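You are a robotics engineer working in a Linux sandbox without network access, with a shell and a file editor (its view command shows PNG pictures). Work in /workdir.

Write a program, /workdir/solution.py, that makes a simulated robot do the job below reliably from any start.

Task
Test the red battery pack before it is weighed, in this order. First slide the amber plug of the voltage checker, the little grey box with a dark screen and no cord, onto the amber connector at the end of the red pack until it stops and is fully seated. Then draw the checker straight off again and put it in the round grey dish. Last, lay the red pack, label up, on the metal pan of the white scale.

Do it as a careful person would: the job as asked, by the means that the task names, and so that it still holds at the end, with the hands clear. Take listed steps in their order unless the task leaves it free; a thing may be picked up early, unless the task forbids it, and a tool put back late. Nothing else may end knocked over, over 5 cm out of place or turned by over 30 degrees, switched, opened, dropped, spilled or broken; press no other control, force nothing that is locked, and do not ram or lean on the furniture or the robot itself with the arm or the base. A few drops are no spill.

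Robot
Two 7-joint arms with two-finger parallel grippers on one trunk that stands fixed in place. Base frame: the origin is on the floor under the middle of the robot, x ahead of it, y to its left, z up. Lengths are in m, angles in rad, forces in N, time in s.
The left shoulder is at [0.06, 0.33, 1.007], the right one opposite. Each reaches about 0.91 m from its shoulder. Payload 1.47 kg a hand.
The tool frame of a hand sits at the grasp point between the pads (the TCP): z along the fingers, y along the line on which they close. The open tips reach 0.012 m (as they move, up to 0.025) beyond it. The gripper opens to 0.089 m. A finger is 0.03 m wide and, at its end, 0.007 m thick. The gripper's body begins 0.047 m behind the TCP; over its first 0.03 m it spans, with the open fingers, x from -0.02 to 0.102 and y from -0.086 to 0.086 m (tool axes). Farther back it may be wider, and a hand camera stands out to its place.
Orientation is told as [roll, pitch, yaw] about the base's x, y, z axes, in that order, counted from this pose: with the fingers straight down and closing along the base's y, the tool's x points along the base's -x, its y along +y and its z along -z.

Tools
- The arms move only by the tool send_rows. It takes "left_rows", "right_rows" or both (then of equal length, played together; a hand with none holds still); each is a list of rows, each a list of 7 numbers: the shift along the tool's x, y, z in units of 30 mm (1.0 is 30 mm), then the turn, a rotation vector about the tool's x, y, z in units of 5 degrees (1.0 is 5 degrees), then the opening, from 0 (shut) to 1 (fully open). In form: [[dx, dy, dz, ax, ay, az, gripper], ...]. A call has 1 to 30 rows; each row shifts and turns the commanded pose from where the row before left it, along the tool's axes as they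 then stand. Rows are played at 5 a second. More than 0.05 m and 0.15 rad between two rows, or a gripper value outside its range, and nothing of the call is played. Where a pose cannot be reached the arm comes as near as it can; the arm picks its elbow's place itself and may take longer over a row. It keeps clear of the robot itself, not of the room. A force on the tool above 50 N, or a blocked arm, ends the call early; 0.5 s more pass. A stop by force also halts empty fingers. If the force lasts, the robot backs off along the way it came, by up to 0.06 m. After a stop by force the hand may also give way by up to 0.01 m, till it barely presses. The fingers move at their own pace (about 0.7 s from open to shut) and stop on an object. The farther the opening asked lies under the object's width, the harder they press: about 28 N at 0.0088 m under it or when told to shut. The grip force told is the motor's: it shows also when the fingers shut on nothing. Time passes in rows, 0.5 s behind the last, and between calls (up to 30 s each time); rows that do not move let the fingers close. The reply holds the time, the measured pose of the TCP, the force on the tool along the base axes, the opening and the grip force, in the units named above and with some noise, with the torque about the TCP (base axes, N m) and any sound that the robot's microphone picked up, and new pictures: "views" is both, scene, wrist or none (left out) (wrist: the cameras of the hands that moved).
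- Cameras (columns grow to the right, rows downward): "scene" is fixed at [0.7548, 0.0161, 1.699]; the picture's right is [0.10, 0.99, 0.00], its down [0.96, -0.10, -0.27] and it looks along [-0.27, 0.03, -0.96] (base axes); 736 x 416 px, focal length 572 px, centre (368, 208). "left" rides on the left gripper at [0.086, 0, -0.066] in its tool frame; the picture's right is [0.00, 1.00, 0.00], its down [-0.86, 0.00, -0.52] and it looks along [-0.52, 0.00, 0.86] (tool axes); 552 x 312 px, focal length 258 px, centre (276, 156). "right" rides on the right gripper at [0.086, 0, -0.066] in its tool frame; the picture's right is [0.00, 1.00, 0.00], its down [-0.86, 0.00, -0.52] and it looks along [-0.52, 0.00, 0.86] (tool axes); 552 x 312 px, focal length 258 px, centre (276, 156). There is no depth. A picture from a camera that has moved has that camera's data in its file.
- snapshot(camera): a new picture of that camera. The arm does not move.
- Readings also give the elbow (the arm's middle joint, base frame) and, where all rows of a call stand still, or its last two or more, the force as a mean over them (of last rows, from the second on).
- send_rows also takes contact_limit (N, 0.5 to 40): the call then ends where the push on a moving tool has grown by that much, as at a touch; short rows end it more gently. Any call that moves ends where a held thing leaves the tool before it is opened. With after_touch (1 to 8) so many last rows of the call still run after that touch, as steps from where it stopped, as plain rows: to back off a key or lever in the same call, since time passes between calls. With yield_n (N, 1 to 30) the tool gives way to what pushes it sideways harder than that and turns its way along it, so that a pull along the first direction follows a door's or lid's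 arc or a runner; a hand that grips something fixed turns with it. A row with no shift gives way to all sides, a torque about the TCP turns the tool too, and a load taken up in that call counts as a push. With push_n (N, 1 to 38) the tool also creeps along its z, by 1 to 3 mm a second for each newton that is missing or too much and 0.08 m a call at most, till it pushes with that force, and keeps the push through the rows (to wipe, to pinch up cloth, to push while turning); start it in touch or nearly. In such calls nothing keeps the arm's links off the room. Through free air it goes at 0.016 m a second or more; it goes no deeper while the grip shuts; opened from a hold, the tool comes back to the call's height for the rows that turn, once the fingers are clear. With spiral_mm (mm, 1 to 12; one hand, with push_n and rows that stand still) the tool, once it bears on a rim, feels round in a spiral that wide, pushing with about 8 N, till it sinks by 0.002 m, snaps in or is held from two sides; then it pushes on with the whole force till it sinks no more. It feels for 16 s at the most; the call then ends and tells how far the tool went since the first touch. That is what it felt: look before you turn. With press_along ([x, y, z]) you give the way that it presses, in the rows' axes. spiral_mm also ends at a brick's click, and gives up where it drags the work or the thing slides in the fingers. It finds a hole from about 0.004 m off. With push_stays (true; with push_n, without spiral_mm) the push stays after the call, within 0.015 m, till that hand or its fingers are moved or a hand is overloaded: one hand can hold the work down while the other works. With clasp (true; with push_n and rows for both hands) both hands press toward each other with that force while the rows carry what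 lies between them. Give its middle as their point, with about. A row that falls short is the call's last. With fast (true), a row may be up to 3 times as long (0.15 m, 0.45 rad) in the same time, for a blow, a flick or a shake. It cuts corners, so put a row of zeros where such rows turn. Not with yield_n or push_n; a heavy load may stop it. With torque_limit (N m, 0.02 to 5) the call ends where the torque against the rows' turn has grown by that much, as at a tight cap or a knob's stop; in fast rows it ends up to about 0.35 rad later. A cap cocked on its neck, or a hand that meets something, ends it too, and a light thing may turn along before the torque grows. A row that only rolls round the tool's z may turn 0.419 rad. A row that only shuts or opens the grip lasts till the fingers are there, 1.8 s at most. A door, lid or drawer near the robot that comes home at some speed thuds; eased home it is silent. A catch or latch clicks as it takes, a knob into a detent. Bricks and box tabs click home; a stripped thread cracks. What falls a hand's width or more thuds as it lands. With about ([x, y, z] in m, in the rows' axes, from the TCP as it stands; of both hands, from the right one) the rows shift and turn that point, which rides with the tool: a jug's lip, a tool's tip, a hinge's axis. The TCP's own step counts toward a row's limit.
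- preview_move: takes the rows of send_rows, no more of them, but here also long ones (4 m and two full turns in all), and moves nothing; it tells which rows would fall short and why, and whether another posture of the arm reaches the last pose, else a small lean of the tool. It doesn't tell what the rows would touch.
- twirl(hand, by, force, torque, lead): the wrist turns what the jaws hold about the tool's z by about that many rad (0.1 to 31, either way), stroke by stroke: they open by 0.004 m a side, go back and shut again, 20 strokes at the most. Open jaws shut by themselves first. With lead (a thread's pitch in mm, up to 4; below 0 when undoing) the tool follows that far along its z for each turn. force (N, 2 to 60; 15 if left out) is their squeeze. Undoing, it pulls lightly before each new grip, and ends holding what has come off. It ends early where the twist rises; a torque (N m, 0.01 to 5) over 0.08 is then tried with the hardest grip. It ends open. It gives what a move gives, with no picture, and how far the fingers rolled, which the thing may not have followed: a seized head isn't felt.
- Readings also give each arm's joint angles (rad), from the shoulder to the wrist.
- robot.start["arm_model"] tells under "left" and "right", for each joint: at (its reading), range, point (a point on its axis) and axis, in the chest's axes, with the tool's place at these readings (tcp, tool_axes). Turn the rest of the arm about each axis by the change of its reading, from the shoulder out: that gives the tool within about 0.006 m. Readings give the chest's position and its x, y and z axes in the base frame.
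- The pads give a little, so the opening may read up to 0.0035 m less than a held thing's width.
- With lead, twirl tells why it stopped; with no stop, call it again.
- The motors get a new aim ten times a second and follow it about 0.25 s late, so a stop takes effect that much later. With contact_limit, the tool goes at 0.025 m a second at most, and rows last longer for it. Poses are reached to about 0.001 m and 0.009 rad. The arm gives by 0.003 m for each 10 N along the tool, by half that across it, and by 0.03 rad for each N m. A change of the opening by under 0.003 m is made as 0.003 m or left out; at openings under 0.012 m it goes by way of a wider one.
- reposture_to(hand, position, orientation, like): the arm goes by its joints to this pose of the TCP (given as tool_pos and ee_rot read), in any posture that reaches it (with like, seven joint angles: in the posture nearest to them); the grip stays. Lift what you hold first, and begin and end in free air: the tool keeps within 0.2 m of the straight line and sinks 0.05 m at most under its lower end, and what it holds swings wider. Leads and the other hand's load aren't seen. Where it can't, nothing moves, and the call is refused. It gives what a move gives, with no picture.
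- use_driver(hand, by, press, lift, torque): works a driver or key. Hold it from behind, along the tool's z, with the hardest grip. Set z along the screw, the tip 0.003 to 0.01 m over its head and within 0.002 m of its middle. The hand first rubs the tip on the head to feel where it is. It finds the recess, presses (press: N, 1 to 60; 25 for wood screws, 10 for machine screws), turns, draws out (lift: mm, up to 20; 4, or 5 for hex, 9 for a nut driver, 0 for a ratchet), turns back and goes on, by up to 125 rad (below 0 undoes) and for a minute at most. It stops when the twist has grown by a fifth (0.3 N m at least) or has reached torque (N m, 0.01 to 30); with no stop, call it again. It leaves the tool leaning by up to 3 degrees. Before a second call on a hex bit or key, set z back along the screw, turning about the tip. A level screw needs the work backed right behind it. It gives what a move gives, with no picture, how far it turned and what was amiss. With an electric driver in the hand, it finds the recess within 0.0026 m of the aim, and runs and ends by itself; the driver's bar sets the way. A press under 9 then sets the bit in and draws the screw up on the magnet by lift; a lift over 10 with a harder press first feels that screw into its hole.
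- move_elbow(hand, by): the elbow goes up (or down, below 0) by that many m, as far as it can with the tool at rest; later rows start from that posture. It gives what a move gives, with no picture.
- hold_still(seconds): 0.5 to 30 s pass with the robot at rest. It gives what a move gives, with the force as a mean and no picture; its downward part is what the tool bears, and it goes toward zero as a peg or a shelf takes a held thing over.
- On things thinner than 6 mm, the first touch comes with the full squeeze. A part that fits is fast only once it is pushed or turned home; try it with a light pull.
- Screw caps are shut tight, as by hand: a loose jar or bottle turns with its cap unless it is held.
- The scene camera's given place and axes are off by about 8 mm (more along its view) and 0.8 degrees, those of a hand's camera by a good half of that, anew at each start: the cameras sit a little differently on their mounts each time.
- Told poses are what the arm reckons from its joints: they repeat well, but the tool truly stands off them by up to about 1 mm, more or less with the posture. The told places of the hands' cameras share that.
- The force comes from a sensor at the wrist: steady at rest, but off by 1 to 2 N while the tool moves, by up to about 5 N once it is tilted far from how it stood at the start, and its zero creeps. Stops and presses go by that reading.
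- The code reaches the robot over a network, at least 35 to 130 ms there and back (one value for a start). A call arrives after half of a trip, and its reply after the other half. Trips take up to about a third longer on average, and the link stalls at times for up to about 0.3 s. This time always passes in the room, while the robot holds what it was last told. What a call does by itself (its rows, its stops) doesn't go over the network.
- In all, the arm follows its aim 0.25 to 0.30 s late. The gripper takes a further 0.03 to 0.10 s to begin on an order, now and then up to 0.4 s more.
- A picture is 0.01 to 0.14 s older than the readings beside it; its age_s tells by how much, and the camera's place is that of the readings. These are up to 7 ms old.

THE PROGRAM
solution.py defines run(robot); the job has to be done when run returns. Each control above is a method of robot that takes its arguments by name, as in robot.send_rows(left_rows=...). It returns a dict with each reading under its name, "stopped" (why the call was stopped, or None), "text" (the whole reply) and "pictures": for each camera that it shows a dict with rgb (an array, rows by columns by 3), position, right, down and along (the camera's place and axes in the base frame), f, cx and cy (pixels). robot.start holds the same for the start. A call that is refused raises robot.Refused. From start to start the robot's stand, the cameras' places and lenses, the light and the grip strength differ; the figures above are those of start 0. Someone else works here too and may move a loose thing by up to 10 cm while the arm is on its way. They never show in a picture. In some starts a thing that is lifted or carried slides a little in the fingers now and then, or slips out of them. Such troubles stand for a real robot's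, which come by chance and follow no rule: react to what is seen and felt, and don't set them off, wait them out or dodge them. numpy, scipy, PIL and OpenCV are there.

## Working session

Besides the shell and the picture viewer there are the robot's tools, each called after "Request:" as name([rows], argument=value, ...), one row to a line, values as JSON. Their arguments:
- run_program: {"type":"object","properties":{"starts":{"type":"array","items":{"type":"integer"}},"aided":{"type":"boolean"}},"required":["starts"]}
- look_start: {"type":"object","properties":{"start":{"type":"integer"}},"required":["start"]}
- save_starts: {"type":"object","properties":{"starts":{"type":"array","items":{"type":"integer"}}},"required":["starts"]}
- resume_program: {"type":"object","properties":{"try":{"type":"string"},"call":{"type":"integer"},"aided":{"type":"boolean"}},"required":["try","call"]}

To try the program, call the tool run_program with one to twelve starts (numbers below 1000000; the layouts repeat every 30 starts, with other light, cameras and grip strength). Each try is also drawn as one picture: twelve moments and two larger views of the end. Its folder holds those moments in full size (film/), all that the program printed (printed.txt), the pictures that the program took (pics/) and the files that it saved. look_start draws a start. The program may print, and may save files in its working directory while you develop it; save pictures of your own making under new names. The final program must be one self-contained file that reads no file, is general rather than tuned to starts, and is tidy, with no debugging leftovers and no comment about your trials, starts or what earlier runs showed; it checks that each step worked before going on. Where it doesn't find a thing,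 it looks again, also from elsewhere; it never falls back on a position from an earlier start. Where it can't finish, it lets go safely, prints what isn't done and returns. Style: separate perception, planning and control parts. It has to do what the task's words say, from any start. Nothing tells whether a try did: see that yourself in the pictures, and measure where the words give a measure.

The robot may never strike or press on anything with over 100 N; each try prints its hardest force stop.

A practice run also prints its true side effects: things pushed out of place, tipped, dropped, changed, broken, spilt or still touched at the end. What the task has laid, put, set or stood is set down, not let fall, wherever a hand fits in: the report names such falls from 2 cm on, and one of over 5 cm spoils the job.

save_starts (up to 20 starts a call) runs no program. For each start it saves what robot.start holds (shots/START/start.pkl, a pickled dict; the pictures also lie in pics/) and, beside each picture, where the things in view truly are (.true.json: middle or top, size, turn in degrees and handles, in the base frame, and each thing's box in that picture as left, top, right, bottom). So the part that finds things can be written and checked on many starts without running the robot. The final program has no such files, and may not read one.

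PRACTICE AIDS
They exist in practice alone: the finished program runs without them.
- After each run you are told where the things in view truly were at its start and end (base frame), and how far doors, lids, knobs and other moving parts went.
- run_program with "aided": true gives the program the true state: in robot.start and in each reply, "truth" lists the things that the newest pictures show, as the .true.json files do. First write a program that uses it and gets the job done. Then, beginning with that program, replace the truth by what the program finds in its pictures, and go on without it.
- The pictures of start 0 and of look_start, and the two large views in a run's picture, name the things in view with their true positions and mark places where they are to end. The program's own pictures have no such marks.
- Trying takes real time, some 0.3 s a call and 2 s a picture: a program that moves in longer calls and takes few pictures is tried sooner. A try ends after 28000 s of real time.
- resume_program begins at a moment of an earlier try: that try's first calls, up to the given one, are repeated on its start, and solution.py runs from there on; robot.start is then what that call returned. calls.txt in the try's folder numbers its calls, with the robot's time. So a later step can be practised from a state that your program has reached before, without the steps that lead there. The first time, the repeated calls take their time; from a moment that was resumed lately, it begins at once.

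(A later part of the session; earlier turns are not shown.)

```bash
cd /workdir; cat src/p2.py
```

```text
# =============================================================================
# Perception: what is known of the bench
# =============================================================================

USUAL_BENCH_HEIGHT = 0.75
WORK_AREA = (0.40, 0.95, -0.55, 0.55)
CONVINCING = 0.5


def area_round(point, reach):
    return point[0] - reach, point[0] + reach, point[1] - reach, point[1] + reach


class World:
    """Where the things are, kept up to date from the cameras and the hands' readings."""

    def __init__(self, robot, arms):
        self.robot, self.arms = robot, arms
        self.bench = USUAL_BENCH_HEIGHT
        self.places = {}
        self.told_mounts = {
            arm: arm.pose.inverse() @ told_camera(robot.start["pictures"][arm.side]) for arm in arms}
        self.mounts = {}
        self.semblance = {}

    def pose(self, shape):
        for arm in self.arms:
            if arm.load is shape:
                return arm.pose @ arm.grasp
        return self.places.get(shape)

    def bounds(self, shape):
        return shape.bounds.carried_by(self.pose(shape))

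    def support(self, point):
        """Height of what a loose thing at this point lies on."""
        if SCALE in self.places and PAN.carried_by(self.places[SCALE]).gap_to(point) == 0:
            return self.bench + PAN_HEIGHT
        if DISH in self.places and flat_distance(point, self.places[DISH].p) < DISH_RADIUS / 2:
            return self.bench + DISH_FLOOR
        return self.bench

    def laid_flat(self, shape, pose):
        height = self.support(pose.p) if isinstance(shape, Block) else self.bench
        return Pose.level(*pose.p[:2], height, pose.heading)

    def snapshot(self, camera):
        return self.robot.snapshot(camera=camera)["pictures"][camera]

    def obstacles(self, shape):
        boxes = []
        for arm in self.arms:
            boxes += [box.carried_by(arm.pose) for box in hand_boxes(arm.width)]
            if arm.load not in (None, shape):
                boxes += [box.carried_by(self.pose(arm.load)) for box in arm.load.solids]
        return boxes

    def view(self, arm, picture, shape):
        return View(picture, arm.pose @ self.mounts[arm], self.obstacles(shape))

    def calibrate(self, arm, picture):
        """Sets the camera's mount once, from a picture that shows the open fingers well."""
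        if arm not in self.mounts:
            mount = camera_mount(picture, self.told_mounts[arm])
            if mount.merit > 0.75:
                self.mounts[arm] = mount.pose
        return arm in self.mounts

    def glimpse(self, shapes):
        """Rough places from the scene camera, of those shapes that it shows."""
        picture, rough = self.snapshot("scene"), {}
        view = View(picture, told_camera(picture), self.obstacles(None))
        for shape in shapes:
            seen = search(view, shape, offset(z=self.bench), WORK_AREA, LYING)
            if seen.merit > 0.45:
                rough[shape] = seen.pose.p
        return rough

    def spot(self, view, shape, centre):
        """Searches the view round centre for the shape, and notes where it lies."""
        levels = [self.bench] + [self.bench + PAN_HEIGHT] * isinstance(shape, Block)
        seen = best_of(search(view, shape, offset(z=z), area_round(centre, 0.15), ANY_HEIGHT)
                       for z in levels)
        if seen.merit < CONVINCING:
            return False
        if shape not in self.places and not isinstance(shape, Block) and seen.shown > 0.7:
            self.bench = np.mean([seen.pose.p[2]] + [
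                self.places[other].p[2] for other in (DISH, SCALE) if other in self.places])
        return self.confirm(view, shape, seen.pose)

    def confirm(self, view, shape, near=None):
        """Whether the shape lies flat about where it is thought to; notes its exact place."""
        seen = fit(view, shape, self.laid_flat(shape, near or self.places[shape]), LYING)
        if seen.merit >= CONVINCING:
            self.places[shape] = seen.pose
        return seen.merit >= CONVINCING

    def note_grasp(self, arm):
        """Keeps how a load looks that has just been gripped, to tell later slides by."""
        view = self.view(arm, self.snapshot(arm.side), arm.load)
        seen = fit(view, arm.load, self.pose(arm.load), IN_FINGERS, reach=0.003)
        self.semblance[arm] = self.pose(arm.load).inverse() @ seen.pose

    def follow_load(self, arm, picture):
        """Looks how the load sits in the fingers; tells whether it has slid."""
        view, expected = self.view(arm, picture, arm.load), self.pose(arm.load) @ self.semblance[arm]
        unmoved = fit(view, arm.load, expected, IN_FINGERS, reach=0.002)
        slides = itertools.product(np.linspace(-0.015, 0.015, 7), (0, -0.005), (-0.2, 0, 0.2))
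        slid = best_of(fit(view, arm.load, expected.nudged(np.array([x, 0, z, 0, pitch, 0])), IN_FINGERS)
                       for x, z, pitch in slides)
        seen = slid if slid.merit > unmoved.merit + 0.08 else unmoved
        if seen.merit < 0.4 or seen.pose.is_near(expected, 0.002, 5):
            return False
        arm.grasp = arm.pose.inverse() @ seen.pose @ self.semblance[arm].inverse()
        return True

    def plug_gap(self):
        """Distance between the tips of the checker's plug and the pack's connector."""
        tips = [self.pose(s).place((s.nose, 0, s.height / 2)) for s in (PACK, CHECKER)]
        return flat_distance(*tips)


# =============================================================================
# Planning
# =============================================================================

HOVER = 0.04             # of the fingertips over a grasp
TIP_CLEARANCE = 0.002    # of the shut fingertips over the support
TEST_TILT = 12.0         # leans the hands apart while pack and checker meet
TEST_GAP = 0.03          # between plug and connector as the two are taken up
HANDY_SPOT = np.array([0.61, -0.05])    # within easy reach of both hands


def camera_lookout(point, bench):
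    """A tool pose from which the hand's camera looks straight down on the point."""
    return Pose(np.array([point[0] - 0.04, point[1], bench + 0.14]), tool_axes(180, -31))


def lookout_points(side):
    sign = 1 if side == "left" else -1
    return [np.array([x, sign * y]) for y in (0.3, 0.1, -0.1) for x in (0.58, 0.74)]


def grasp_pose(shape, pose, support, yaw, tilt):
    """The tool pose that takes a block across its width, with the fingertips near the support."""
    axes = tool_axes(yaw, tilt)
    tip = pose.place((0.003 if shape is CHECKER else 0.0, 0.0, shape.height / 2))
    tip[2] = support + TIP_CLEARANCE + 0.0135 * abs(np.sin(np.radians(tilt)))
    return Pose(tip - finger_reach(shape.width) * axes[:, 2], axes)


def carrying_grips(pose):
    """(turn from the block's heading, tilt), the most upright first."""
    turns = sorted((0, 180), key=lambda t: abs(wrap(pose.heading + t - 180)))
    return [(t, tilt) for tilt in (0, -8, 8, -16, 16, -24, -32, -40)
            for t in turns if abs(wrap(pose.heading + t - 180)) < 125]


def facing(pack, gap):
    """The checker's pose with its plug in line with the pack's connector, gap away."""
    return pack @ Pose.level(PACK.nose + gap + CHECKER.nose, 0, (PACK.height - CHECKER.height) / 2, 180)


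def test_place(world):
    """A place for the pack, connector to the left, with room for both hands and the checker."""
    nearest = min(world.bounds(shape).pose.p[0] for shape in (DISH, SCALE))
    options = []
    for x, y in itertools.product(nearest + np.arange(0, 0.09, 0.01), np.arange(-0.3, 0.2, 0.01)):
        place = Pose.level(x, y, world.bench, 90)
        checker = facing(place, TEST_GAP)
        line = np.linspace(place.place((-0.02, 0, 0)), checker.place((-0.02, 0, 0)), 6)
        room = min(world.bounds(DISH).gap_to(line).min(), world.bounds(SCALE).gap_to(line).min(),
                   world.bounds(PACK).gap_to(checker.p))
        options.append((flat_distance(place.p, HANDY_SPOT) + 10 * max(0, 0.06 - room), place))
    return min(options, key=lambda option: option[0])[1]


def carry_height(world, shape, goal):
    """Height of the load's foot that just clears what lies along the way."""
    start = world.pose(shape)
    way, sweep = np.linspace(start.p, goal.p, 30), np.hypot(shape.nose, shape.width / 2) + 0.005
    tops = [world.pose(other).p[2] + other.bounds.size[2] for other in (PACK, CHECKER, DISH, SCALE)
            if other is not shape and world.bounds(other).gap_to(way).min() < sweep]
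    return max(tops + [world.support(start.p), goal.p[2]]) + 0.010


def centred_on(world, shape, holder):
    """The block's pose in the middle of the dish or the pan, heading as it does now."""
    centre, heading = world.pose(holder).p, world.pose(shape).heading
    middle = Pose.level(*centre[:2], world.support(centre), heading)
    return middle @ offset(-0.0033 if shape is CHECKER else -0.0055)


def rests_on(world, shape, holder):
    pose, centre = world.pose(shape), world.pose(holder).p
    return flat_distance(pose.p, centre) < (0.012 if holder is DISH else 0.03)


# =============================================================================
# Control
# =============================================================================

FULL_OPENING = 0.089
PARKING_POSTURE = [0.0, 0.0, 0.0, 2.3, 0.0, 0.8, 0.5]


class Setback(Exception):
    """A step went wrong in a way that a fresh attempt may mend."""


class Link:
    """Sends rows to the robot and keeps its newest readings."""

    def __init__(self, robot):
        self.robot, self.readings = robot, robot.start

    def send(self, rows, **options):
        """Plays rows, given by arm. Tells whether the call ended at a touch."""
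        self.readings = self.robot.send_rows(
            **{f"{arm.side}_rows": own for arm, own in rows.items()}, **options)
        for arm in rows:
            if arm.load and not arm.has_load():
                raise Setback(f"the {arm.load.name} slipped out of the fingers")
        stopped = self.readings["stopped"]
        if stopped and "contact_limit" not in options:
            raise Setback(f"a move was stopped: {stopped}")
        return bool(stopped)


class Arm:
    def __init__(self, link, side):
        self.link, self.side = link, side
        self.opening = FULL_OPENING
        self.load = None     # the shape in the fingers
        self.grasp = None    # its pose in the tool frame

    def reading(self, name):
        return np.array(self.link.readings[f"{self.side}_{name}"], float)

    @property
    def pose(self):
        turned = Rotation.from_euler("xyz", self.reading("ee_rot")).as_matrix()
        return Pose(self.reading("tool_pos"), turned @ FINGERS_DOWN)

    @property
    def width(self):
        return float(self.reading("gripper_width"))

    @property
    def force(self):
        return self.reading("contact_force")

    def has_load(self):
        return self.load is not None and abs(self.width - self.load.width) < 0.004

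    def row(self, step=offset()):
        turned = np.degrees(Rotation.from_matrix(step.R).as_rotvec())
        return np.r_[step.p / 0.03, turned / 5, self.opening / FULL_OPENING].tolist()

    def rows_through(self, poses, stride, swing=7.0):
        """Rows from the present pose through the given ones, in straight lines."""
        rows, at = [], self.pose
        for goal in poses:
            first, last = (np.r_[pose.p, tool_angles(pose.R)] for pose in (at, goal))
            count = max(1, int(np.ceil(max(np.linalg.norm((last - first)[:3]) / stride,
                                           np.abs(last - first)[3:].sum() / swing))))
            for place in np.linspace(first, last, count + 1)[1:]:
                ahead = Pose(place[:3], tool_axes(*place[3:]))
                rows.append(self.row(at.inverse() @ ahead))
                at = ahead
        return rows

    def can_reach(self, poses):
        rows = self.rows_through(poses, stride=0.5, swing=60.0)
        reply = self.link.robot.preview_move(**{f"{self.side}_rows": rows})
        return "fall short" not in reply["text"]

    def move(self, goal, stride=0.03, **options):
        """Goes to the goal, or till a touch if a contact_limit is given; tells whether it touched."""
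        rows = self.rows_through([goal], stride) + [self.row()]
        for first in range(0, len(rows), 30):
            if self.link.send({self: rows[first:first + 30]}, **options):
                return True
        if not self.pose.is_near(goal, 0.005, 2.5):
            raise Setback(f"the {self.side} hand fell short of its goal")
        return False

    def move_load(self, goal, stride=0.02):
        self.move(goal @ self.grasp.inverse(), stride)

    def rise(self, height):
        self.move(self.pose.shifted(height * UP), 0.015)

    def lower(self, depth):
        """Feels its way down by depth at the most; tells whether it touched."""
        return self.move(self.pose.shifted(-depth * UP), 0.002, contact_limit=3)

    def set_opening(self, opening):
        self.opening = min(opening, FULL_OPENING)
        self.link.send({self: [self.row()]})

    def park(self):
        sign = 1 if self.side == "left" else -1
        turned = Rotation.from_matrix(tool_axes(180, -10) @ FINGERS_DOWN).as_euler("xyz")
        self.link.readings = self.link.robot.reposture_to(
            hand=self.side, position=[0.5, sign * 0.36, 0.97], orientation=turned.tolist(),
            like=PARKING_POSTURE)


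class Squeeze:
    """Presses the two hands' loads together, or pulls them apart, along one line."""

    STEP = 0.0015

    def __init__(self, link, left, right, axis):
        self.link, self.left, self.right, self.axis = link, left, right, axis
        self.tare = left.force - right.force
        self.snapped = False

    @property
    def force(self):
        return (self.left.force - self.right.force - self.tare) @ self.axis / 2

    @property
    def span(self):
        return (self.left.pose.p - self.right.pose.p) @ self.axis

    def close_by(self, distance):
        self.link.send({arm: [arm.row(offset(*arm.pose.R.T @ self.axis * sign * distance))]
                        for arm, sign in ((self.left, -1), (self.right, 1))})
        self.snapped |= "snap" in str(self.link.readings.get("heard"))

    def press(self):
        """Presses till a little beyond the snap, or with a firm hand's force if none comes."""
        enough = 32.0
        for _ in range(40):
            self.close_by(self.STEP)
            if self.snapped:
                enough = min(enough, max(20.0, self.force + 4.0))
            if self.force >= enough:
                return

    def pull(self):
        """Pulls till the loads part; tells whether they did."""
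        start = self.span
        for _ in range(40):
            self.close_by(-self.STEP)
            if self.span > start + 0.008 or self.force < -35.0:
                break
        return self.span > start + 0.008

    def ease(self):
        for _ in range(12):
            if abs(self.force) < 2.0:
                return
            self.close_by(np.clip(-0.0004 * self.force, -0.003, 0.003))


# =============================================================================
# The job
# =============================================================================

class Job:
    ATTEMPTS = 6

    def __init__(self, robot):
        self.link = Link(robot)
        self.left, self.right = Arm(self.link, "left"), Arm(self.link, "right")
        self.arm_for = {PACK: self.right, SCALE: self.right, CHECKER: self.left, DISH: self.left}
        self.world = World(robot, (self.left, self.right))
        self.squeeze = None

    # ---- Looking ------------------------------------------------------------

    def look(self, shape):
        arm = self.arm_for[shape]
        return self.world.view(arm, self.world.snapshot(arm.side), shape)

    def look_from_above(self, shape, point):
        arm = self.arm_for[shape]
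        lookout = camera_lookout(point, self.world.bench)
        if not arm.can_reach([lookout]):
            return False
        arm.move(lookout)
        picture = self.world.snapshot(arm.side)
        return (self.world.calibrate(arm, picture)
                and self.world.spot(self.world.view(arm, picture, shape), shape, point))

    def locate(self, shape, hint):
        """Finds a thing with the empty hand's camera: at the hint, else wherever it may be."""
        if hint is not None and self.look_from_above(shape, hint):
            return
        arm = self.arm_for[shape]
        arm.park()
        points = [*self.world.glimpse([shape]).values(), *lookout_points(arm.side)]
        if not any(self.look_from_above(shape, point) for point in points):
            raise Setback(f"the {shape.name} is not to be seen")

    def survey(self):
        for arm in (self.right, self.left):
            arm.park()
        hints = self.world.glimpse(self.arm_for)
        hints.update({shape: pose.p for shape, pose in self.world.places.items()})
        for holder, block in ((SCALE, PACK), (DISH, CHECKER)):
            for shape in (holder, block):
                self.locate(shape, hints.get(shape))
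            self.arm_for[block].park()

    # ---- Taking up and setting down -----------------------------------------

    def grasp_for(self, shape, grip):
        pose = self.world.pose(shape)
        return grasp_pose(shape, pose, self.world.support(pose.p), pose.heading + grip[0], grip[1])

    def choose_grip(self, shape, goal):
        """A grip with which the arm reaches both the block and the goal, with some to spare."""
        arm, pose = self.arm_for[shape], self.world.pose(shape)
        spare = np.array([0.02, 0.0, -0.005])
        for grip in carrying_grips(pose):
            grasp = self.grasp_for(shape, grip)
            way = [grasp.shifted(HOVER * UP), grasp.shifted(spare),
                   (goal @ pose.inverse() @ grasp).shifted(spare)]
            if arm.can_reach(way):
                return grip
        return None

    def try_pick(self, shape, grip):
        """Grips the block where it is thought to lie; False if it turns out to lie elsewhere."""
        arm, world = self.arm_for[shape], self.world
        aimed = world.pose(shape)
        arm.move(self.grasp_for(shape, grip).shifted(HOVER * UP))
        view = self.look(shape)
        if not (world.confirm(view, shape) or world.spot(view, shape, aimed.p)):
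            self.locate(shape, aimed.p)
            return False
        if not world.pose(shape).is_near(aimed, 0.006, 4):
            return False

        grasp = self.grasp_for(shape, grip)
        arm.set_opening(shape.width + 0.016)
        arm.move(grasp.shifted(HOVER * UP))
        touched = arm.move(grasp, 0.004, contact_limit=4)
        if touched and arm.pose.p[2] < grasp.p[2] + 0.004:
            arm.rise(2 * TIP_CLEARANCE)
        elif touched or not world.confirm(self.look(shape), shape):
            self.withdraw(arm)
            return False

        arm.set_opening(0.0)
        if abs(arm.width - shape.width) > 0.003:
            arm.set_opening(shape.width + 0.016)
            self.withdraw(arm)
            return False
        seen = arm.pose.inverse() @ world.pose(shape)
        squared = Pose.level(0, 0, 0, tool_angles(arm.pose.R)[0] - grip[0])
        arm.load, arm.grasp = shape, Pose(seen.p * (1, 0, 1), arm.pose.R.T @ squared.R)
        world.note_grasp(arm)
        return True

    def pick(self, shape, goal_for):
        """Takes the block up with a grip that also suits its goal."""
        for _ in range(5):
            grip = self.choose_grip(shape, goal_for())
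            if grip is None:
                raise Setback(f"the {shape.name} is out of reach")
            if self.try_pick(shape, grip):
                return
        raise Setback(f"the {shape.name} could not be gripped")

    def carry(self, shape, goal):
        """Brings the load over the goal."""
        arm, world = self.arm_for[shape], self.world
        height = carry_height(world, shape, goal)
        arm.rise(max(0.0, height - world.pose(shape).p[2]))
        arm.move_load(goal.shifted((height - goal.p[2]) * UP))

    def set_down(self, shape, height):
        """Lowers the load till it rests; False, and back up, if that is not at the given height."""
        arm = self.arm_for[shape]
        start = arm.pose
        touched = arm.lower(self.world.pose(shape).p[2] - height + 0.006)
        if touched and self.world.pose(shape).p[2] < height + 0.008:
            self.let_go(arm)
            return True
        arm.move(start, 0.01)
        return False

    def let_go(self, arm):
        shape = arm.load
        self.world.places[shape] = self.world.laid_flat(shape, self.world.pose(shape))
        arm.load = None
        arm.set_opening(shape.width + 0.007)
        self.withdraw(arm)

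    def withdraw(self, arm):
        arm.rise(HOVER)
        arm.set_opening(FULL_OPENING)

    def shift(self, shape, place):
        """Moves a block to another place on the bench."""
        arm = self.arm_for[shape]
        self.pick(shape, lambda: place)
        self.carry(shape, place)
        if self.world.follow_load(arm, self.world.snapshot(arm.side)):
            self.carry(shape, place)
        if not self.set_down(shape, place.p[2]):
            raise Setback(f"the {shape.name} did not come to rest on the bench")

    def hold_at(self, shape, place):
        """Holds the block from behind as it lies flat at about this place."""
        for _ in range(5):
            if not self.world.pose(shape).is_near(place, 0.012, 6):
                self.shift(shape, place)
            if self.try_pick(shape, (0, TEST_TILT)):
                return
        raise Setback(f"the {shape.name} could not be held for the test")

    def deliver(self, shape, holder):
        """Sets the block down in the middle of the dish or the pan, and looks that it lies there."""
        arm, world = self.arm_for[shape], self.world
        if arm.load is None and not rests_on(world, shape, holder):
            self.pick(shape, lambda: centred_on(world, shape, holder))
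        for _ in range(6):
            if arm.load is None:
                break
            goal = centred_on(world, shape, holder)
            self.carry(shape, goal)
            picture = world.snapshot(arm.side)
            slid = world.follow_load(arm, picture)
            view = world.view(arm, picture, holder)
            if not (world.confirm(view, holder) or world.spot(view, holder, goal.p)):
                raise Setback(f"the {holder.name} is not where it was")
            goal = centred_on(world, shape, holder)
            if not slid and flat_distance(goal.p, world.pose(shape).p) < (0.001 if holder is DISH else 0.005):
                self.set_down(shape, goal.p[2])
        if arm.load is not None:
            raise Setback(f"the {shape.name} could not be set down")
        for seen in (holder, shape):
            self.locate(seen, world.pose(holder).p)
        if not rests_on(world, shape, holder):
            raise Setback(f"the {shape.name} does not lie where it should")
        arm.park()

    # ---- The steps of the task ----------------------------------------------

    def plug_in(self):
        world, left = self.world, self.left
        if world.plug_gap() < 0.005:
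            self.draw_off()
            raise Setback("the plug sat on the connector only in part")
        place = test_place(world)
        self.shift(CHECKER, world.laid_flat(CHECKER, facing(place, TEST_GAP)))
        left.park()
        self.hold_at(PACK, place)
        self.hold_at(CHECKER, world.laid_flat(CHECKER, facing(world.pose(PACK), TEST_GAP)))
        self.line_up()

        self.squeeze = Squeeze(self.link, left, self.right, world.pose(PACK).R[:, 0])
        self.squeeze.press()
        glow = screen_glow(self.look(CHECKER), world.pose(CHECKER))
        self.squeeze.ease()
        print(f"Plug pressed home: snap {self.squeeze.snapped}, screen glow {glow:.2f}")
        if not (self.squeeze.snapped or glow > 0.04):
            self.draw_off()
            raise Setback("the plug did not seat")

    def line_up(self):
        """Brings the plug close before the connector, as the left camera sees the two."""
        world, left = self.world, self.left
        left.rise((PACK.height - CHECKER.height) / 2)
        pack = world.pose(PACK)
        for gap in (0.02, 0.012, 0.012):
            left.move_load(facing(pack, gap), 0.005)
            picture = world.snapshot("left")
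            if world.follow_load(left, picture):
                raise Setback("the checker slid in the fingers")
            seen = fit(world.view(left, picture, PACK), PACK, pack, SHIFTED, reach=0.003)
            if seen.score > CONVINCING:
                pack = seen.pose
        left.move_load(facing(pack, 0.005), 0.003)

    def draw_off(self):
        world = self.world
        if self.squeeze is None and world.plug_gap() < 0.005:
            for shape in (PACK, CHECKER):
                if not any(self.try_pick(shape, (0, TEST_TILT)) for _ in range(3)):
                    raise Setback(f"the {shape.name} could not be held")
            self.squeeze = Squeeze(self.link, self.left, self.right, world.pose(PACK).R[:, 0])
        if self.squeeze is not None:
            if not self.squeeze.pull():
                raise Setback("the plug did not come off")
            axis, self.squeeze = self.squeeze.axis, None
            self.left.move(self.left.pose.shifted(0.015 * axis), 0.005)
            for arm in (self.left, self.right):
                world.follow_load(arm, world.snapshot(arm.side))
        if world.plug_gap() < 0.005:
            raise Setback("the plug is still on the connector")

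    def stow_checker(self):
        self.deliver(CHECKER, DISH)

    def weigh_pack(self):
        self.deliver(PACK, SCALE)

    # ---- Recovery -----------------------------------------------------------

    def clear_hands(self):
        """Sets down whatever is held and lifts both hands off the bench."""
        world, arms = self.world, (self.left, self.right)
        for arm in arms:
            if arm.load and not arm.has_load():
                world.places[arm.load] = world.laid_flat(arm.load, world.pose(arm.load))
                arm.load = None
        if self.squeeze:
            self.squeeze.ease()
        joined, self.squeeze = self.squeeze is not None, None
        for arm in arms:
            if arm.load:
                if not joined:
                    arm.lower(world.pose(arm.load).p[2] - world.bench + 0.006)
                self.let_go(arm)
            elif arm.pose.p[2] < world.bench + 0.1:
                self.withdraw(arm)

    def attempt(self, step):
        """Runs a step, and after each setback clears the hands, looks round and runs it again."""
        for number in range(self.ATTEMPTS):
            try:
                if number or not self.world.places:
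                    self.clear_hands()
                    self.survey()
                step()
                return True
            except (Setback, self.link.robot.Refused) as trouble:
                print(f"Setback: {trouble}")
        return False

    def give_up(self):
        for measure in (self.clear_hands, self.clear_hands, self.left.park, self.right.park):
            try:
                measure()
            except (Setback, self.link.robot.Refused) as trouble:
                print(f"While letting go: {trouble}")


def run(robot):
    job = Job(robot)
    steps = [("seat the checker's plug on the pack's connector", job.plug_in),
             ("draw the checker off again", job.draw_off),
             ("put the checker in the dish", job.stow_checker),
             ("lay the pack on the scale's pan", job.weigh_pack)]
    for number, (_, step) in enumerate(steps):
        if not job.attempt(step):
            job.give_up()
            print("Not done: " + "; ".join(task for task, _ in steps[number:]) + ".")
            return
    print("Done: the pack is tested and on the pan, and the checker is in the dish.")
```

```bash
cd /workdir; cat dev/trace.py dev/hooks.py dev/show.py dev/vis.py
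```

```text
# ---- development tracing (not part of the final program) ----
import pickle as _pk, time as _tm
np.set_printoptions(precision=4, suppress=True, linewidth=200)
_LOG=[]; _VIEWS=[]; _T=open('trace.txt','w'); _S={'t':0,'truth':{}}
def _say(*a): print(f"{_S['t']:6.1f}",*a,file=_T,flush=True)
def _ps(p):
    if p is None: return 'None'
    a=Rotation.from_matrix(p.R).as_euler('ZYX',degrees=True); return f"({p.p[0]*1e3:.1f} {p.p[1]*1e3:.1f} {p.p[2]*1e3:.1f} h{a[0]:.1f} p{a[1]:.1f} r{a[2]:.1f})"
_N={'red battery pack':(PACK,.0055),'voltage checker':(CHECKER,.005),'grey parts dish':(DISH,0),'bench scale':(SCALE,-.024)}
def _err(shape,p):
    for n,(sh,o) in _N.items():
        if sh is shape and n in _S['truth'] and p is not None:
            t=_S['truth'][n]; d=p.place((o,0,0))-(*t['centre'][:2],t['foot_top_z'][0]); return f"err {np.round(d*1e3,1)} tilt{t['tilt']} yaw{t['yaw']}"
    return ''
class _Proxy:
    def __init__(s,r): s._r=r; s.start=r.start; s.Refused=r.Refused
    def __getattr__(s,n):
        def f(**k):
            try: r=getattr(s._r,n)(**k)
            except s._r.Refused as e: _say('REFUSED',n,e); raise
            _LOG.append((n,k,{a:b for a,b in r.items() if a not in('text','truth')} if n!='preview_move' else {'text':r['text']}))
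            if 't' in r: _S['t']=r['t']
            if n=='snapshot':
                _S['truth']={e['name']:e for e in r.get('truth') or [] if e['name'] in _N}; _LOG[-1][2]['truth']=_S['truth']
            if n=='preview_move' and 'fall short' in r['text']: _say('  preview',r['text'][:170])
            if r.get('stopped') or r.get('heard'): _say('  #',len(_LOG),n,'stopped:',(r.get('stopped') or '')[:150],'heard:',r.get('heard'))
            return r
        return f
def _wrap(cls,name,after=None):
    f=getattr(cls,name)
    def g(self,*a,**k):
        if not after: _say('#',len(_LOG),name,*[getattr(x,'name',None) or getattr(x,'side',None) or (_ps(x) if isinstance(x,Pose) else '' if callable(x) else x) for x in a])
        r=f(self,*a,**k)
        if after: after(self,r,*a)
        return r
    setattr(cls,name,g)
_fit=fit; _last=[]
def fit(view,shape,pose,spread,reach=0.005):
    r=_fit(view,shape,pose,spread,reach); _last.append((view,shape,pose,r)); return r
def _report(tag,best=False):
    if not _last: _say('   ',tag,'no fits'); return
    v,sh,p0,r=max(_last,key=lambda x:x[3].merit) if best else _last[-1]
    n=len(_last); _last.clear(); shot=max(i for i,e in enumerate(_LOG) if e[0]=='snapshot')
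    d=p0.inverse()@r.pose
    _VIEWS.append(dict(tag=tag,shape=sh.name,shot=shot,camera=(v.camera.p,v.camera.R),boxes=[(b.pose.p,b.pose.R,b.size) for b in v.obstacles],start=(p0.p,p0.R),pose=(r.pose.p,r.pose.R),score=r.score,shown=r.shown))
    _say(f'    v{len(_VIEWS)-1}',tag,sh.name,f'n{n} s{r.score:.2f} sh{r.shown:.2f}',_ps(r.pose),'d',_ps(d),_err(sh,r.pose))
for _n in('survey','locate','try_pick','carry','set_down','shift','hold_at','deliver','plug_in','line_up','draw_off','clear_hands','give_up'): _wrap(Job,_n)
exec(open('/workdir/dev/hooks.py').read())
_run=run; _print=print
def print(*a,**k):
    _print(*a,**k)
    if 'file' not in k: _say('PRINT',*a)
def run(robot):
    try: _run(_Proxy(robot))
    finally:
        _say('END'); _pk.dump(dict(start=dict(robot.start),log=_LOG,views=_VIEWS),open('log.pkl','wb'))
_wrap(World,'confirm',lambda s,r,*a:_report(f'confirm {r}'))
_wrap(World,'follow_load',lambda s,r,*a:_report(f'follow {r}',True))
_wrap(World,'spot',lambda s,r,*a:_report(f'spot {r}',True) if _last else _say('    bench',round(s.bench,4)))
_wrap(World,'calibrate',lambda s,r,*a:_report(f'calib {r}') if _last else 0)
_wrap(World,'glimpse',lambda s,r,*a:(_last.clear(),_say('    glimpse',{k.name:v[:2] for k,v in r.items()})))
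_wrap(Arm,'move_load',lambda s,r,*a:_report('lineup') if _last else 0)
_wrap(Squeeze,'close_by',lambda s,r,d:_say(f'      sq {d*1e3:.1f} F{s.force:.1f} span {s.span*1e3:.1f}',s.left.force,s.right.force))
_wrap(World,'note_grasp',lambda s,r,*a:_report('grasp'))
exec(open('/workdir/dev/vis.py').read())
ims=[];run=None
for a in sys.argv[1:]:
    if '_' in a: run=a;continue
    full=a.endswith('f');st=a.endswith('s');i=int(a.rstrip('fs'));v,sh,e,T=getview(run,i);p=Pose(*e['start' if st else 'pose'])
    ims.append(label(draw2(v,sh,p,pad=400 if full else 14),f"{run[4:]} v{a} {e['tag']} {rate(v,sh,p).score:.2f}"))
sheet(ims,min(4,len(ims)))
import pickle,json,time,sys,glob
exec(open('/workdir/src/p1.py').read())
np.set_printoptions(precision=4,suppress=True,linewidth=170)
NAMES={'red battery pack':PACK,'voltage checker':CHECKER,'grey parts dish':DISH,'bench scale':SCALE}
def true_xy(t,shape,pose):
    off={PACK:0.0055,CHECKER:0.005,DISH:0,SCALE:-0.024}[shape]
    return pose.place([off,0,0])[:2]-np.array(t['centre'][:2])
def draw(view,shape,pose,sc=3,pad=12,im=None,size=None):
    i,p,a=shape.outline(pose.inverse().place(view.camera.p)); px=view.project(pose.place(p)); ok=view.sees(pose.place(p))
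    lo=np.clip(px.min(0)-pad,0,np.array(view.rgb.shape[1::-1])-20).astype(int);hi=np.maximum(np.minimum(px.max(0)+pad,view.rgb.shape[1::-1]).astype(int),lo+20)
    if size: sc=min(size/(hi-lo))
    im=cv2.resize((255*(view.rgb[lo[1]:hi[1],lo[0]:hi[0],::-1]/255)**0.7).astype(np.uint8),None,fx=sc,fy=sc,interpolation=cv2.INTER_CUBIC)
    for q,o in zip(px,ok): cv2.circle(im,tuple(np.round(((q-lo+.5)*sc-.5)*8).astype(int).tolist()),9,(0,255,0) if o else(255,0,255),-1,cv2.LINE_AA,3)
    return im
def sheet(ims,cols,name='/workdir/v/a.png'):
    H=max(i.shape[0] for i in ims);W=max(i.shape[1] for i in ims)
    ims=[cv2.copyMakeBorder(i,0,H-i.shape[0],0,W-i.shape[1],0) for i in ims]
    while len(ims)%cols: ims.append(np.zeros_like(ims[0]))
    cv2.imwrite(name,np.vstack([np.hstack(ims[i:i+cols]) for i in range(0,len(ims),cols)]))
def label(im,t): cv2.putText(im,t,(3,12),0,0.42,(0,255,255),1); return im

def tool(st,h): return Pose(np.array(st[h+'_tool_pos']),Rotation.from_euler('xyz',st[h+'_ee_rot']).as_matrix()@FINGERS_DOWN)
MOUNT=Pose(np.array([0.086,0,-0.066]),Rotation.from_matrix(np.array([[0,1,0],[-0.856,0,-0.517],[-0.517,0,0.856]]).T).as_matrix())
SH={s.name:s for s in(PACK,CHECKER,DISH,SCALE,OPEN_FINGERS)}
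_cache={}
def load(run):
    if run not in _cache:
        if len(_cache)>2:_cache.clear()
        _cache[run]=pickle.load(open(f'/workdir/runs/{run}/log.pkl','rb'))
    return _cache[run]
def getview(run,i):
    D=load(run);e=D['views'][i];r=D['log'][e['shot']][2];pic=list(r['pictures'].values())[0]
    return View(pic,Pose(*e['camera']),[Box(Pose(p,R),s) for p,R,s in e['boxes']]),SH[e['shape']],e,{NAMES[k]:v for k,v in (r.get('truth') or {}).items()}
def ps(p):
    a=Rotation.from_matrix(p.R).as_euler('ZYX',degrees=True); return f"({p.p[0]*1e3:.1f} {p.p[1]*1e3:.1f} {p.p[2]*1e3:.1f} h{a[0]:.1f} p{a[1]:.1f} r{a[2]:.1f})"
def draw2(view,shape,pose,size=400,pad=14):
    i,p,a=shape.outline(pose.inverse().place(view.camera.p)); px=view.project(pose.place(p)); ok=view.sees(pose.place(p))
    wh=np.array(view.rgb.shape[1::-1]);lo=np.clip(px.min(0)-pad,0,wh-40).astype(int);hi=np.maximum(np.minimum(px.max(0)+pad,wh).astype(int),lo+40)
    sc=min(size/(hi-lo))
    im=cv2.resize((255*(view.rgb[lo[1]:hi[1],lo[0]:hi[0],::-1]/255)**0.65).astype(np.uint8),None,fx=sc,fy=sc,interpolation=cv2.INTER_CUBIC)
    m=match_edges(view,shape,pose,.0008);sup={}
    if m is not None:
        sl=np.maximum(1,.0007*np.linalg.norm(m[3][:,:3],axis=1));sup=dict(zip(m[0],m[2]*np.exp(-.5*(m[1]/sl)**4)))
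    for k,q,o in zip(i,px,ok):
        s=sup.get(k,0);cv2.circle(im,tuple(np.round(((q-lo+.5)*sc-.5)*8).astype(int).tolist()),12,((0,255,0) if s>.6 else (0,255,255) if s>.25 else (255,120,0)) if o else(255,0,255),-1,cv2.LINE_AA,3)
    return im
```

```bash
cd /workdir; cat runs/013_start4/trace.txt | cut -c1-200 | grep -v " sq " | head -120
```

```text
   0.0 # 0 clear_hands
   0.0 # 0 survey
   7.5     glimpse {'red pack': array([ 0.7205, -0.1005]), 'scale': array([ 0.6677, -0.3111]), 'checker': array([0.6193, 0.0688]), 'dish': array([0.5933, 0.1685])}
   7.5 # 3 locate scale [ 0.6677 -0.3111  0.75  ]
  13.4     v0 calib True fingers n28 s1.00 sh1.00 (-3.6 -3.0 5.5 h0.2 p-0.4 r0.5) d (-0.0 0.1 0.0 h0.1 p-0.2 r0.1) 
  13.4     v1 confirm True scale n11 s0.68 sh1.00 (662.9 -310.9 748.4 h0.1 p-0.0 r-0.0) d (-0.0 -0.5 0.0 h-0.2 p-0.0 r-0.0) err [-1.1 -0.9 -1.6] tilt0 yaw-90.0
  13.4     bench 0.7484
  13.4 # 6 locate red pack [ 0.7205 -0.1005  0.75  ]
  16.2     v2 confirm True red pack n21 s0.84 sh1.00 (716.9 -100.5 748.4 h-179.9 p0.0 r-0.0) d (-0.1 -0.0 -0.0 h0.0 p0.0 r-0.0) err [ 0.4 -0.5 -1.6] tilt90 yaw-90.0
  16.2     bench 0.7484
  19.4 # 10 locate dish [0.5933 0.1685 0.75  ]
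  21.9     v3 calib True fingers n28 s0.94 sh1.00 (-3.8 -3.1 4.2 h0.0 p-0.2 r0.2) d (0.0 0.0 -0.0 h0.0 p-0.1 r0.0) 
  21.9     v4 confirm True dish n6 s0.69 sh1.00 (590.3 169.6 749.3 h-0.0 p0.0 r0.0) d (0.1 0.0 0.0 h-0.0 p0.0 r0.0) err [ 0.3 -0.4 -0.7] tilt0 yaw-90.0
  21.9     bench 0.7493
  21.9 # 13 locate checker [0.6193 0.0688 0.75  ]
  24.0     v5 confirm True checker n21 s0.88 sh1.00 (616.6 69.6 749.3 h-0.3 p-0.0 r0.0) d (0.0 0.0 0.0 h-0.1 p-0.0 r0.0) err [ 0.6 -0.4 -0.7] tilt90 yaw-90.0
  24.0     bench 0.7493
  26.6 # 17 plug_in
  26.6 # 17 shift checker (610.3 41.3 749.3 h-90.0 p0.0 r0.0)
  26.6 # 18 try_pick checker (180, 0)
  29.9     v6 confirm True checker n1 s0.83 sh1.00 (615.4 70.1 749.3 h-0.1 p0.0 r0.0) d (-1.2 0.4 0.0 h0.2 p0.0 r0.0) err [-0.6  0.1 -0.7] tilt90 yaw-90.0
  35.2     v7 confirm True checker n1 s0.74 sh1.00 (615.5 70.0 749.3 h-0.0 p0.0 r-0.0) d (0.1 -0.1 0.0 h0.1 p0.0 r-0.0) err [-0.5  0.  -0.7] tilt90 yaw-90.0
  36.5     v8 grasp checker n1 s0.81 sh0.73 (616.4 69.7 750.4 h-0.1 p-0.2 r0.0) d (0.9 0.0 1.1 h-0.1 p-0.2 r0.0) err [ 0.4 -0.3  0.4] tilt90 yaw-90.0
  36.5 # 26 carry checker (610.3 41.3 749.3 h-90.0 p0.0 r0.0)
  41.0     v9 follow False checker n43 s0.67 sh0.70 (611.2 42.6 757.7 h-90.2 p1.7 r0.0) d (7.0 0.1 4.0 h-0.1 p-9.8 r0.0) err [ 0.2  2.6 -1.5] tilt90 yaw-180.0
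  41.0 # 29 set_down checker 0.7493186496170787
  43.4   # 30 send_rows stopped: stopped in row 7 (left hand): the force on the tool changed by as much as was asked; the commanded pose now lies on the row's line, as far along as th heard: None
  50.2 # 34 hold_at red pack (610.3 -70.0 749.3 h90.0 p0.0 r0.0)
  50.2 # 34 shift red pack (610.3 -70.0 749.3 h90.0 p0.0 r0.0)
  50.2 # 35 try_pick red pack (0, 0)
  54.5     v10 confirm True red pack n1 s0.95 sh1.00 (716.3 -100.5 749.3 h-179.9 p0.0 r-0.0) d (0.6 0.0 -0.0 h0.0 p0.0 r-0.0) err [-0.2 -0.5 -0.7] tilt90 yaw-90.0
  60.0     v11 confirm True red pack n1 s0.93 sh1.00 (716.2 -100.2 749.3 h-179.8 p-0.0 r-0.0) d (0.1 -0.2 -0.0 h0.0 p-0.0 r-0.0) err [-0.3 -0.3 -0.7] tilt90 yaw-90.0
  61.3     v12 grasp red pack n1 s0.89 sh0.76 (716.3 -100.9 749.0 h-179.3 p-0.1 r0.0) d (-0.2 0.3 -0.3 h0.2 p-0.1 r0.0) err [-1.2  0.  -0.9] tilt90 yaw-90.0
  61.3 # 43 carry red pack (610.3 -70.0 749.3 h90.0 p0.0 r0.0)
  65.8     v13 follow False red pack n43 s0.77 sh0.76 (611.2 -69.4 758.8 h90.2 p-0.2 r0.0) d (0.1 -0.5 -0.1 h0.1 p-0.1 r-0.0) err [ 0.2  1.1 -1.2] tilt90 yaw180.0
  65.8 # 46 set_down red pack 0.7493186496170787
  68.2   # 47 send_rows stopped: stopped in row 8 (right hand): the force on the tool changed by as much as was asked; the commanded pose now lies on the row's line, as far along as t heard: None
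  72.1 # 50 try_pick red pack (0, 12.0)
  73.5     v14 confirm True red pack n1 s0.90 sh1.00 (611.3 -69.2 749.3 h90.0 p0.0 r-0.0) d (0.1 -0.0 -0.0 h0.0 p0.0 r-0.0) err [-0.7  1.3 -0.7] tilt90 yaw180.0
  78.4     v15 confirm True red pack n1 s0.78 sh1.00 (611.5 -69.6 749.3 h90.2 p-0.0 r0.0) d (-0.3 -0.2 -0.0 h0.2 p-0.0 r0.0) err [-0.5  0.9 -0.7] tilt90 yaw180.0
  80.1     v16 grasp red pack n1 s0.70 sh0.74 (611.4 -67.3 748.0 h90.7 p-1.8 r-0.0) d (2.2 -0.2 -1.3 h0.5 p-1.8 r-0.0) err [ 0.4  3.2 -1.8] tilt90 yaw-179.0
  80.1 # 58 hold_at checker (610.9 41.7 749.3 h-89.8 p0.0 r0.0)
  80.1 # 58 try_pick checker (0, 12.0)
  85.2     v17 confirm True checker n1 s0.85 sh1.00 (610.9 39.3 749.3 h-89.9 p-0.0 r0.0) d (1.7 0.1 -0.0 h0.1 p-0.0 r0.0) err [-0.  -1.7 -0.7] tilt90 yaw-180.0
  90.5     v18 confirm True checker n1 s0.72 sh1.00 (610.8 39.0 749.3 h-89.7 p0.0 r0.0) d (0.3 -0.2 -0.0 h0.2 p0.0 r0.0) err [-0.2 -2.  -0.7] tilt90 yaw-180.0
  92.2     v19 grasp checker n1 s0.61 sh0.69 (611.9 41.5 751.2 h-89.9 p1.3 r-0.0) d (-2.5 1.0 1.9 h0.0 p1.3 r-0.0) err [1.  1.5 1.1] tilt90 yaw-180.0
  92.2 # 66 line_up
  94.5     v20 follow True checker n43 s0.60 sh0.69 (611.7 34.1 754.8 h-90.0 p0.6 r0.1) d (5.7 -0.1 -0.4 h-0.2 p-0.7 r0.0) err [0.7 0.1 0.7] tilt90 yaw-180.0
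  94.5 PRINT Setback: the checker slid in the fingers
  94.5 # 69 clear_hands
  96.4   # 70 send_rows stopped: stopped in row 5 (left hand): the force on the tool changed by as much as was asked; the commanded pose now lies on the row's line, as far along as th heard: None
 101.1   # 74 send_rows stopped: stopped in row 3 (right hand): the force on the tool changed by as much as was asked; the commanded pose now lies on the row's line, as far along as t heard: None
 104.8 # 77 survey
 110.2     glimpse {'red pack': array([ 0.6152, -0.0707]), 'scale': array([ 0.6677, -0.3112]), 'checker': array([0.6143, 0.0326]), 'dish': array([0.5933, 0.1686])}
 110.2 # 80 locate scale [ 0.6629 -0.3109  0.7484]
 115.7     v21 confirm True scale n11 s0.67 sh1.00 (662.9 -310.7 749.3 h-0.2 p-0.0 r0.0) d (-0.6 0.0 -0.0 h0.0 p-0.0 r0.0) err [-1.1 -0.6 -0.7] tilt0 yaw-90.0
 115.7     bench 0.7493
 115.7 # 83 locate red pack [ 0.6115 -0.0696  0.7493]
 118.8     v22 confirm True red pack n21 s0.73 sh1.00 (611.3 -70.8 749.3 h90.6 p0.0 r-0.0) d (-0.0 0.0 -0.0 h0.0 p0.0 r-0.0) err [-0.8 -0.3 -0.7] tilt90 yaw-180.0
 118.8     bench 0.7493
 122.0 # 87 locate dish [0.5903 0.1696 0.7493]
 124.5     v23 confirm True dish n6 s0.70 sh1.00 (590.4 169.7 749.3 h-0.0 p0.0 r0.0) d (0.1 -0.0 0.0 h-0.0 p0.0 r0.0) err [ 0.4 -0.3 -0.7] tilt0 yaw-90.0
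 124.5     bench 0.7493
 124.5 # 90 locate checker [0.6107 0.0289 0.7493]
 126.6     v24 confirm True checker n21 s0.85 sh1.00 (611.1 33.2 749.3 h-89.8 p-0.0 r0.0) d (-0.1 0.1 0.0 h-0.1 p-0.0 r0.0) err [ 0.1 -0.8 -0.7] tilt90 yaw-180.0
 126.6     bench 0.7493
 129.3 # 94 plug_in
 129.3 # 94 shift checker (610.4 41.3 749.3 h-90.0 p0.0 r0.0)
 129.3 # 95 try_pick checker (180, 0)
 133.2     v25 confirm True checker n1 s0.85 sh1.00 (611.3 34.4 749.3 h-90.0 p0.0 r-0.0) d (-1.2 0.2 0.0 h-0.2 p0.0 r-0.0) err [ 0.3  0.4 -0.7] tilt90 yaw-180.0
 138.6     v26 confirm True checker n1 s0.71 sh1.00 (611.2 34.0 749.3 h-90.2 p0.0 r-0.0) d (0.4 -0.1 0.0 h-0.1 p0.0 r-0.0) err [ 0.2  0.  -0.7] tilt90 yaw-180.0
 140.2     v27 grasp checker n1 s0.56 sh0.73 (611.3 31.1 752.2 h-90.4 p-2.1 r0.0) d (3.0 0.0 2.9 h-0.0 p-2.1 r0.0) err [ 0.3 -2.9  2.4] tilt90 yaw180.0
 140.2 # 103 carry checker (610.4 41.3 749.3 h-90.0 p0.0 r0.0)
 142.3     v28 follow True checker n43 s0.62 sh0.73 (610.5 39.7 760.7 h-89.9 p-0.6 r0.0) d (-1.2 0.1 -1.7 h-0.0 p-10.0 r0.0) err [ 0.5 -0.3  0.8] tilt90 yaw-180.0
 142.3 # 106 carry checker (610.4 41.3 749.3 h-90.0 p0.0 r0.0)
 144.8 # 108 set_down checker 0.7493186496170787
 146.9   # 109 send_rows stopped: stopped in row 8 (left hand): the force on the tool changed by as much as was asked; the commanded pose now lies on the row's line, as far along as th heard: None
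 153.5 # 113 hold_at red pack (610.4 -70.0 749.3 h90.0 p0.0 r0.0)
 153.5 # 113 try_pick red pack (0, 12.0)
 158.3     v29 confirm True red pack n1 s0.83 sh1.00 (611.5 -69.4 749.3 h90.4 p0.0 r-0.0) d (1.3 -0.2 -0.0 h-0.1 p0.0 r-0.0) err [-0.5  1.1 -0.7] tilt90 yaw-180.0
 163.5     v30 confirm True red pack n1 s0.80 sh1.00 (611.5 -69.5 749.3 h90.7 p-0.0 r0.0) d (-0.1 -0.0 -0.0 h0.3 p-0.0 r0.0) err [-0.5  1.  -0.7] tilt90 yaw-180.0
 164.8     v31 grasp red pack n1 s0.74 sh0.71 (611.6 -69.5 749.2 h90.8 p-0.3 r0.0) d (-0.0 0.0 -0.1 h0.4 p-0.3 r0.0) err [-0.5  1.  -0.8] tilt90 yaw-180.0
 164.8 # 121 hold_at checker (610.8 41.8 749.3 h-89.6 p0.0 r0.0)
 164.8 # 121 try_pick checker (0, 12.0)
 169.1     v32 confirm True checker n1 s0.83 sh1.00 (610.2 38.0 749.3 h-89.6 p-0.0 r0.0) d (4.1 0.2 -0.0 h0.2 p-0.0 r0.0) err [ 0.3 -1.  -0.7] tilt90 yaw-180.0
 174.2     v33 confirm True checker n1 s0.76 sh1.00 (610.3 37.5 749.3 h-89.4 p0.0 r-0.0) d (0.5 0.0 -0.0 h0.2 p0.0 r-0.0) err [ 0.3 -1.5 -0.7] tilt90 yaw-180.0
 175.9     v34 grasp checker n1 s0.62 sh0.69 (610.6 39.2 750.6 h-89.9 p0.8 r-0.0) d (-1.7 0.7 1.3 h-0.3 p0.8 r-0.0) err [0.6 0.2 0.6] tilt90 yaw-180.0
 175.9 # 129 line_up
 178.2     v35 follow True checker n43 s0.67 sh0.70 (611.7 30.5 753.3 h-89.8 p-0.4 r-0.0) d (7.2 -0.4 -1.3 h0.1 p-1.2 r0.0) err [ 0.7 -1.5 -0.7] tilt90 yaw-180.0
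 178.2 PRINT Setback: the checker slid in the fingers
 178.2 # 132 clear_hands
 180.1   # 133 send_rows stopped: stopped in row 5 (left hand): the force on the tool changed by as much as was asked; the commanded pose now lies on the row's line, as far along as th heard: None
 184.9   # 137 send_rows stopped: stopped in row 3 (right hand): the force on the tool changed by as much as was asked; the commanded pose now lies on the row's line, as far along as t heard: None
 188.8 # 140 survey
 194.2     glimpse {'red pack': array([ 0.6155, -0.0709]), 'scale': array([ 0.6677, -0.3112]), 'checker': array([0.6148, 0.0314]), 'dish': array([0.5933, 0.1686])}
 194.2 # 143 locate scale [ 0.6629 -0.3107  0.7493]
 199.5     v36 confirm True scale n11 s0.73 sh1.00 (663.5 -311.0 749.3 h-0.4 p-0.0 r0.0) d (0.5 0.1 0.0 h-0.2 p-0.0 r0.0) err [-0.5 -0.8 -0.7] tilt0 yaw-90.0
 199.5     bench 0.7493
 199.5 # 146 locate red pack [ 0.6119 -0.0695  0.7493]
 202.4     v37 confirm True red pack n21 s0.68 sh1.00 (611.8 -70.9 749.3 h90.8 p0.0 r-0.0) d (-0.0 0.0 -0.0 h-0.0 p0.0 r-0.0) err [-0.2 -0.4 -0.7] tilt90 yaw-180.0
 202.4     bench 0.7493
 204.9 # 150 locate dish [0.5904 0.1697 0.7493]
 208.2     v38 confirm True dish n6 s0.68 sh1.00 (590.4 169.6 749.3 h-0.0 p0.0 r-0.0) d (0.1 0.0 0.0 h0.0 p0.0 r-0.0) err [ 0.4 -0.4 -0.7] tilt0 yaw-90.0
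 208.2     bench 0.7493
 208.2 # 153 locate checker [0.6114 0.0282 0.7493]
 210.4     v39 confirm True checker n21 s0.86 sh1.00 (611.7 32.2 749.3 h-89.6 p-0.0 r0.0) d (-0.1 0.1 0.0 h-0.1 p-0.0 r0.0) err [ 0.7 -0.8 -0.7] tilt90 yaw-180.0
 210.4     bench 0.7493
 213.7 # 157 plug_in
 213.7 # 157 shift checker (610.4 41.3 749.3 h-90.0 p0.0 r0.0)
 213.7 # 158 try_pick checker (180, 0)
 217.8     v40 confirm True checker n1 s0.82 sh1.00 (611.5 33.1 749.3 h-89.6 p0.0 r-0.0) d (-0.9 -0.1 0.0 h0.0 p0.0 r-0.0) err [ 0.6  0.1 -0.7] tilt90 yaw-180.0
 224.3     v41 confirm True checker n1 s0.70 sh1.00 (611.7 32.9 749.3 h-89.9 p0.0 r-0.0) d (0.2 0.1 0.0 h-0.4 p0.0 r-0.0) err [ 0.7 -0.1 -0.7] tilt90 yaw-180.0
 225.6     v42 grasp checker n1 s0.59 sh0.73 (611.6 33.0 749.2 h-89.7 p0.4 r0.0) d (-0.1 0.0 -0.1 h-0.1 p0.4 r0.0) err [ 0.7 -0.  -0.8] tilt90 yaw-180.0
 225.6 # 166 carry checker (610.4 41.3 749.3 h-90.0 p0.0 r0.0)
 227.7     v43 follow False checker n43 s0.62 sh0.70 (610.7 42.1 758.4 h-90.3 p1.5 r-0.0) d (8.1 0.2 5.8 h-0.1 p-10.5 r0.0) err [ 0.7  2.2 -1.7] tilt90 yaw180.0
 227.7 # 169 set_down checker 0.7493186496170787
 230.1   # 170 send_rows stopped: stopped in row 8 (left hand): the force on the tool changed by as much as was asked; the commanded pose now lies on the row's line, as far along as th heard: None
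 236.0 # 174 hold_at red pack (610.4 -70.0 749.3 h90.0 p0.0 r0.0)
 236.0 # 174 try_pick red pack (0, 12.0)
 240.0     v44 confirm True red pack n1 s0.79 sh1.00 (611.6 -69.7 749.3 h90.6 p0.0 r-0.0) d (1.2 0.2 -0.0 h-0.2 p0.0 r-0.0) err [-0.5  0.8 -0.7] tilt90 yaw-180.0
```

```bash
cd /workdir; python dev/show.py 013_start4 18 19 20 9 27 34 35 43
```

```text
(no output)
```

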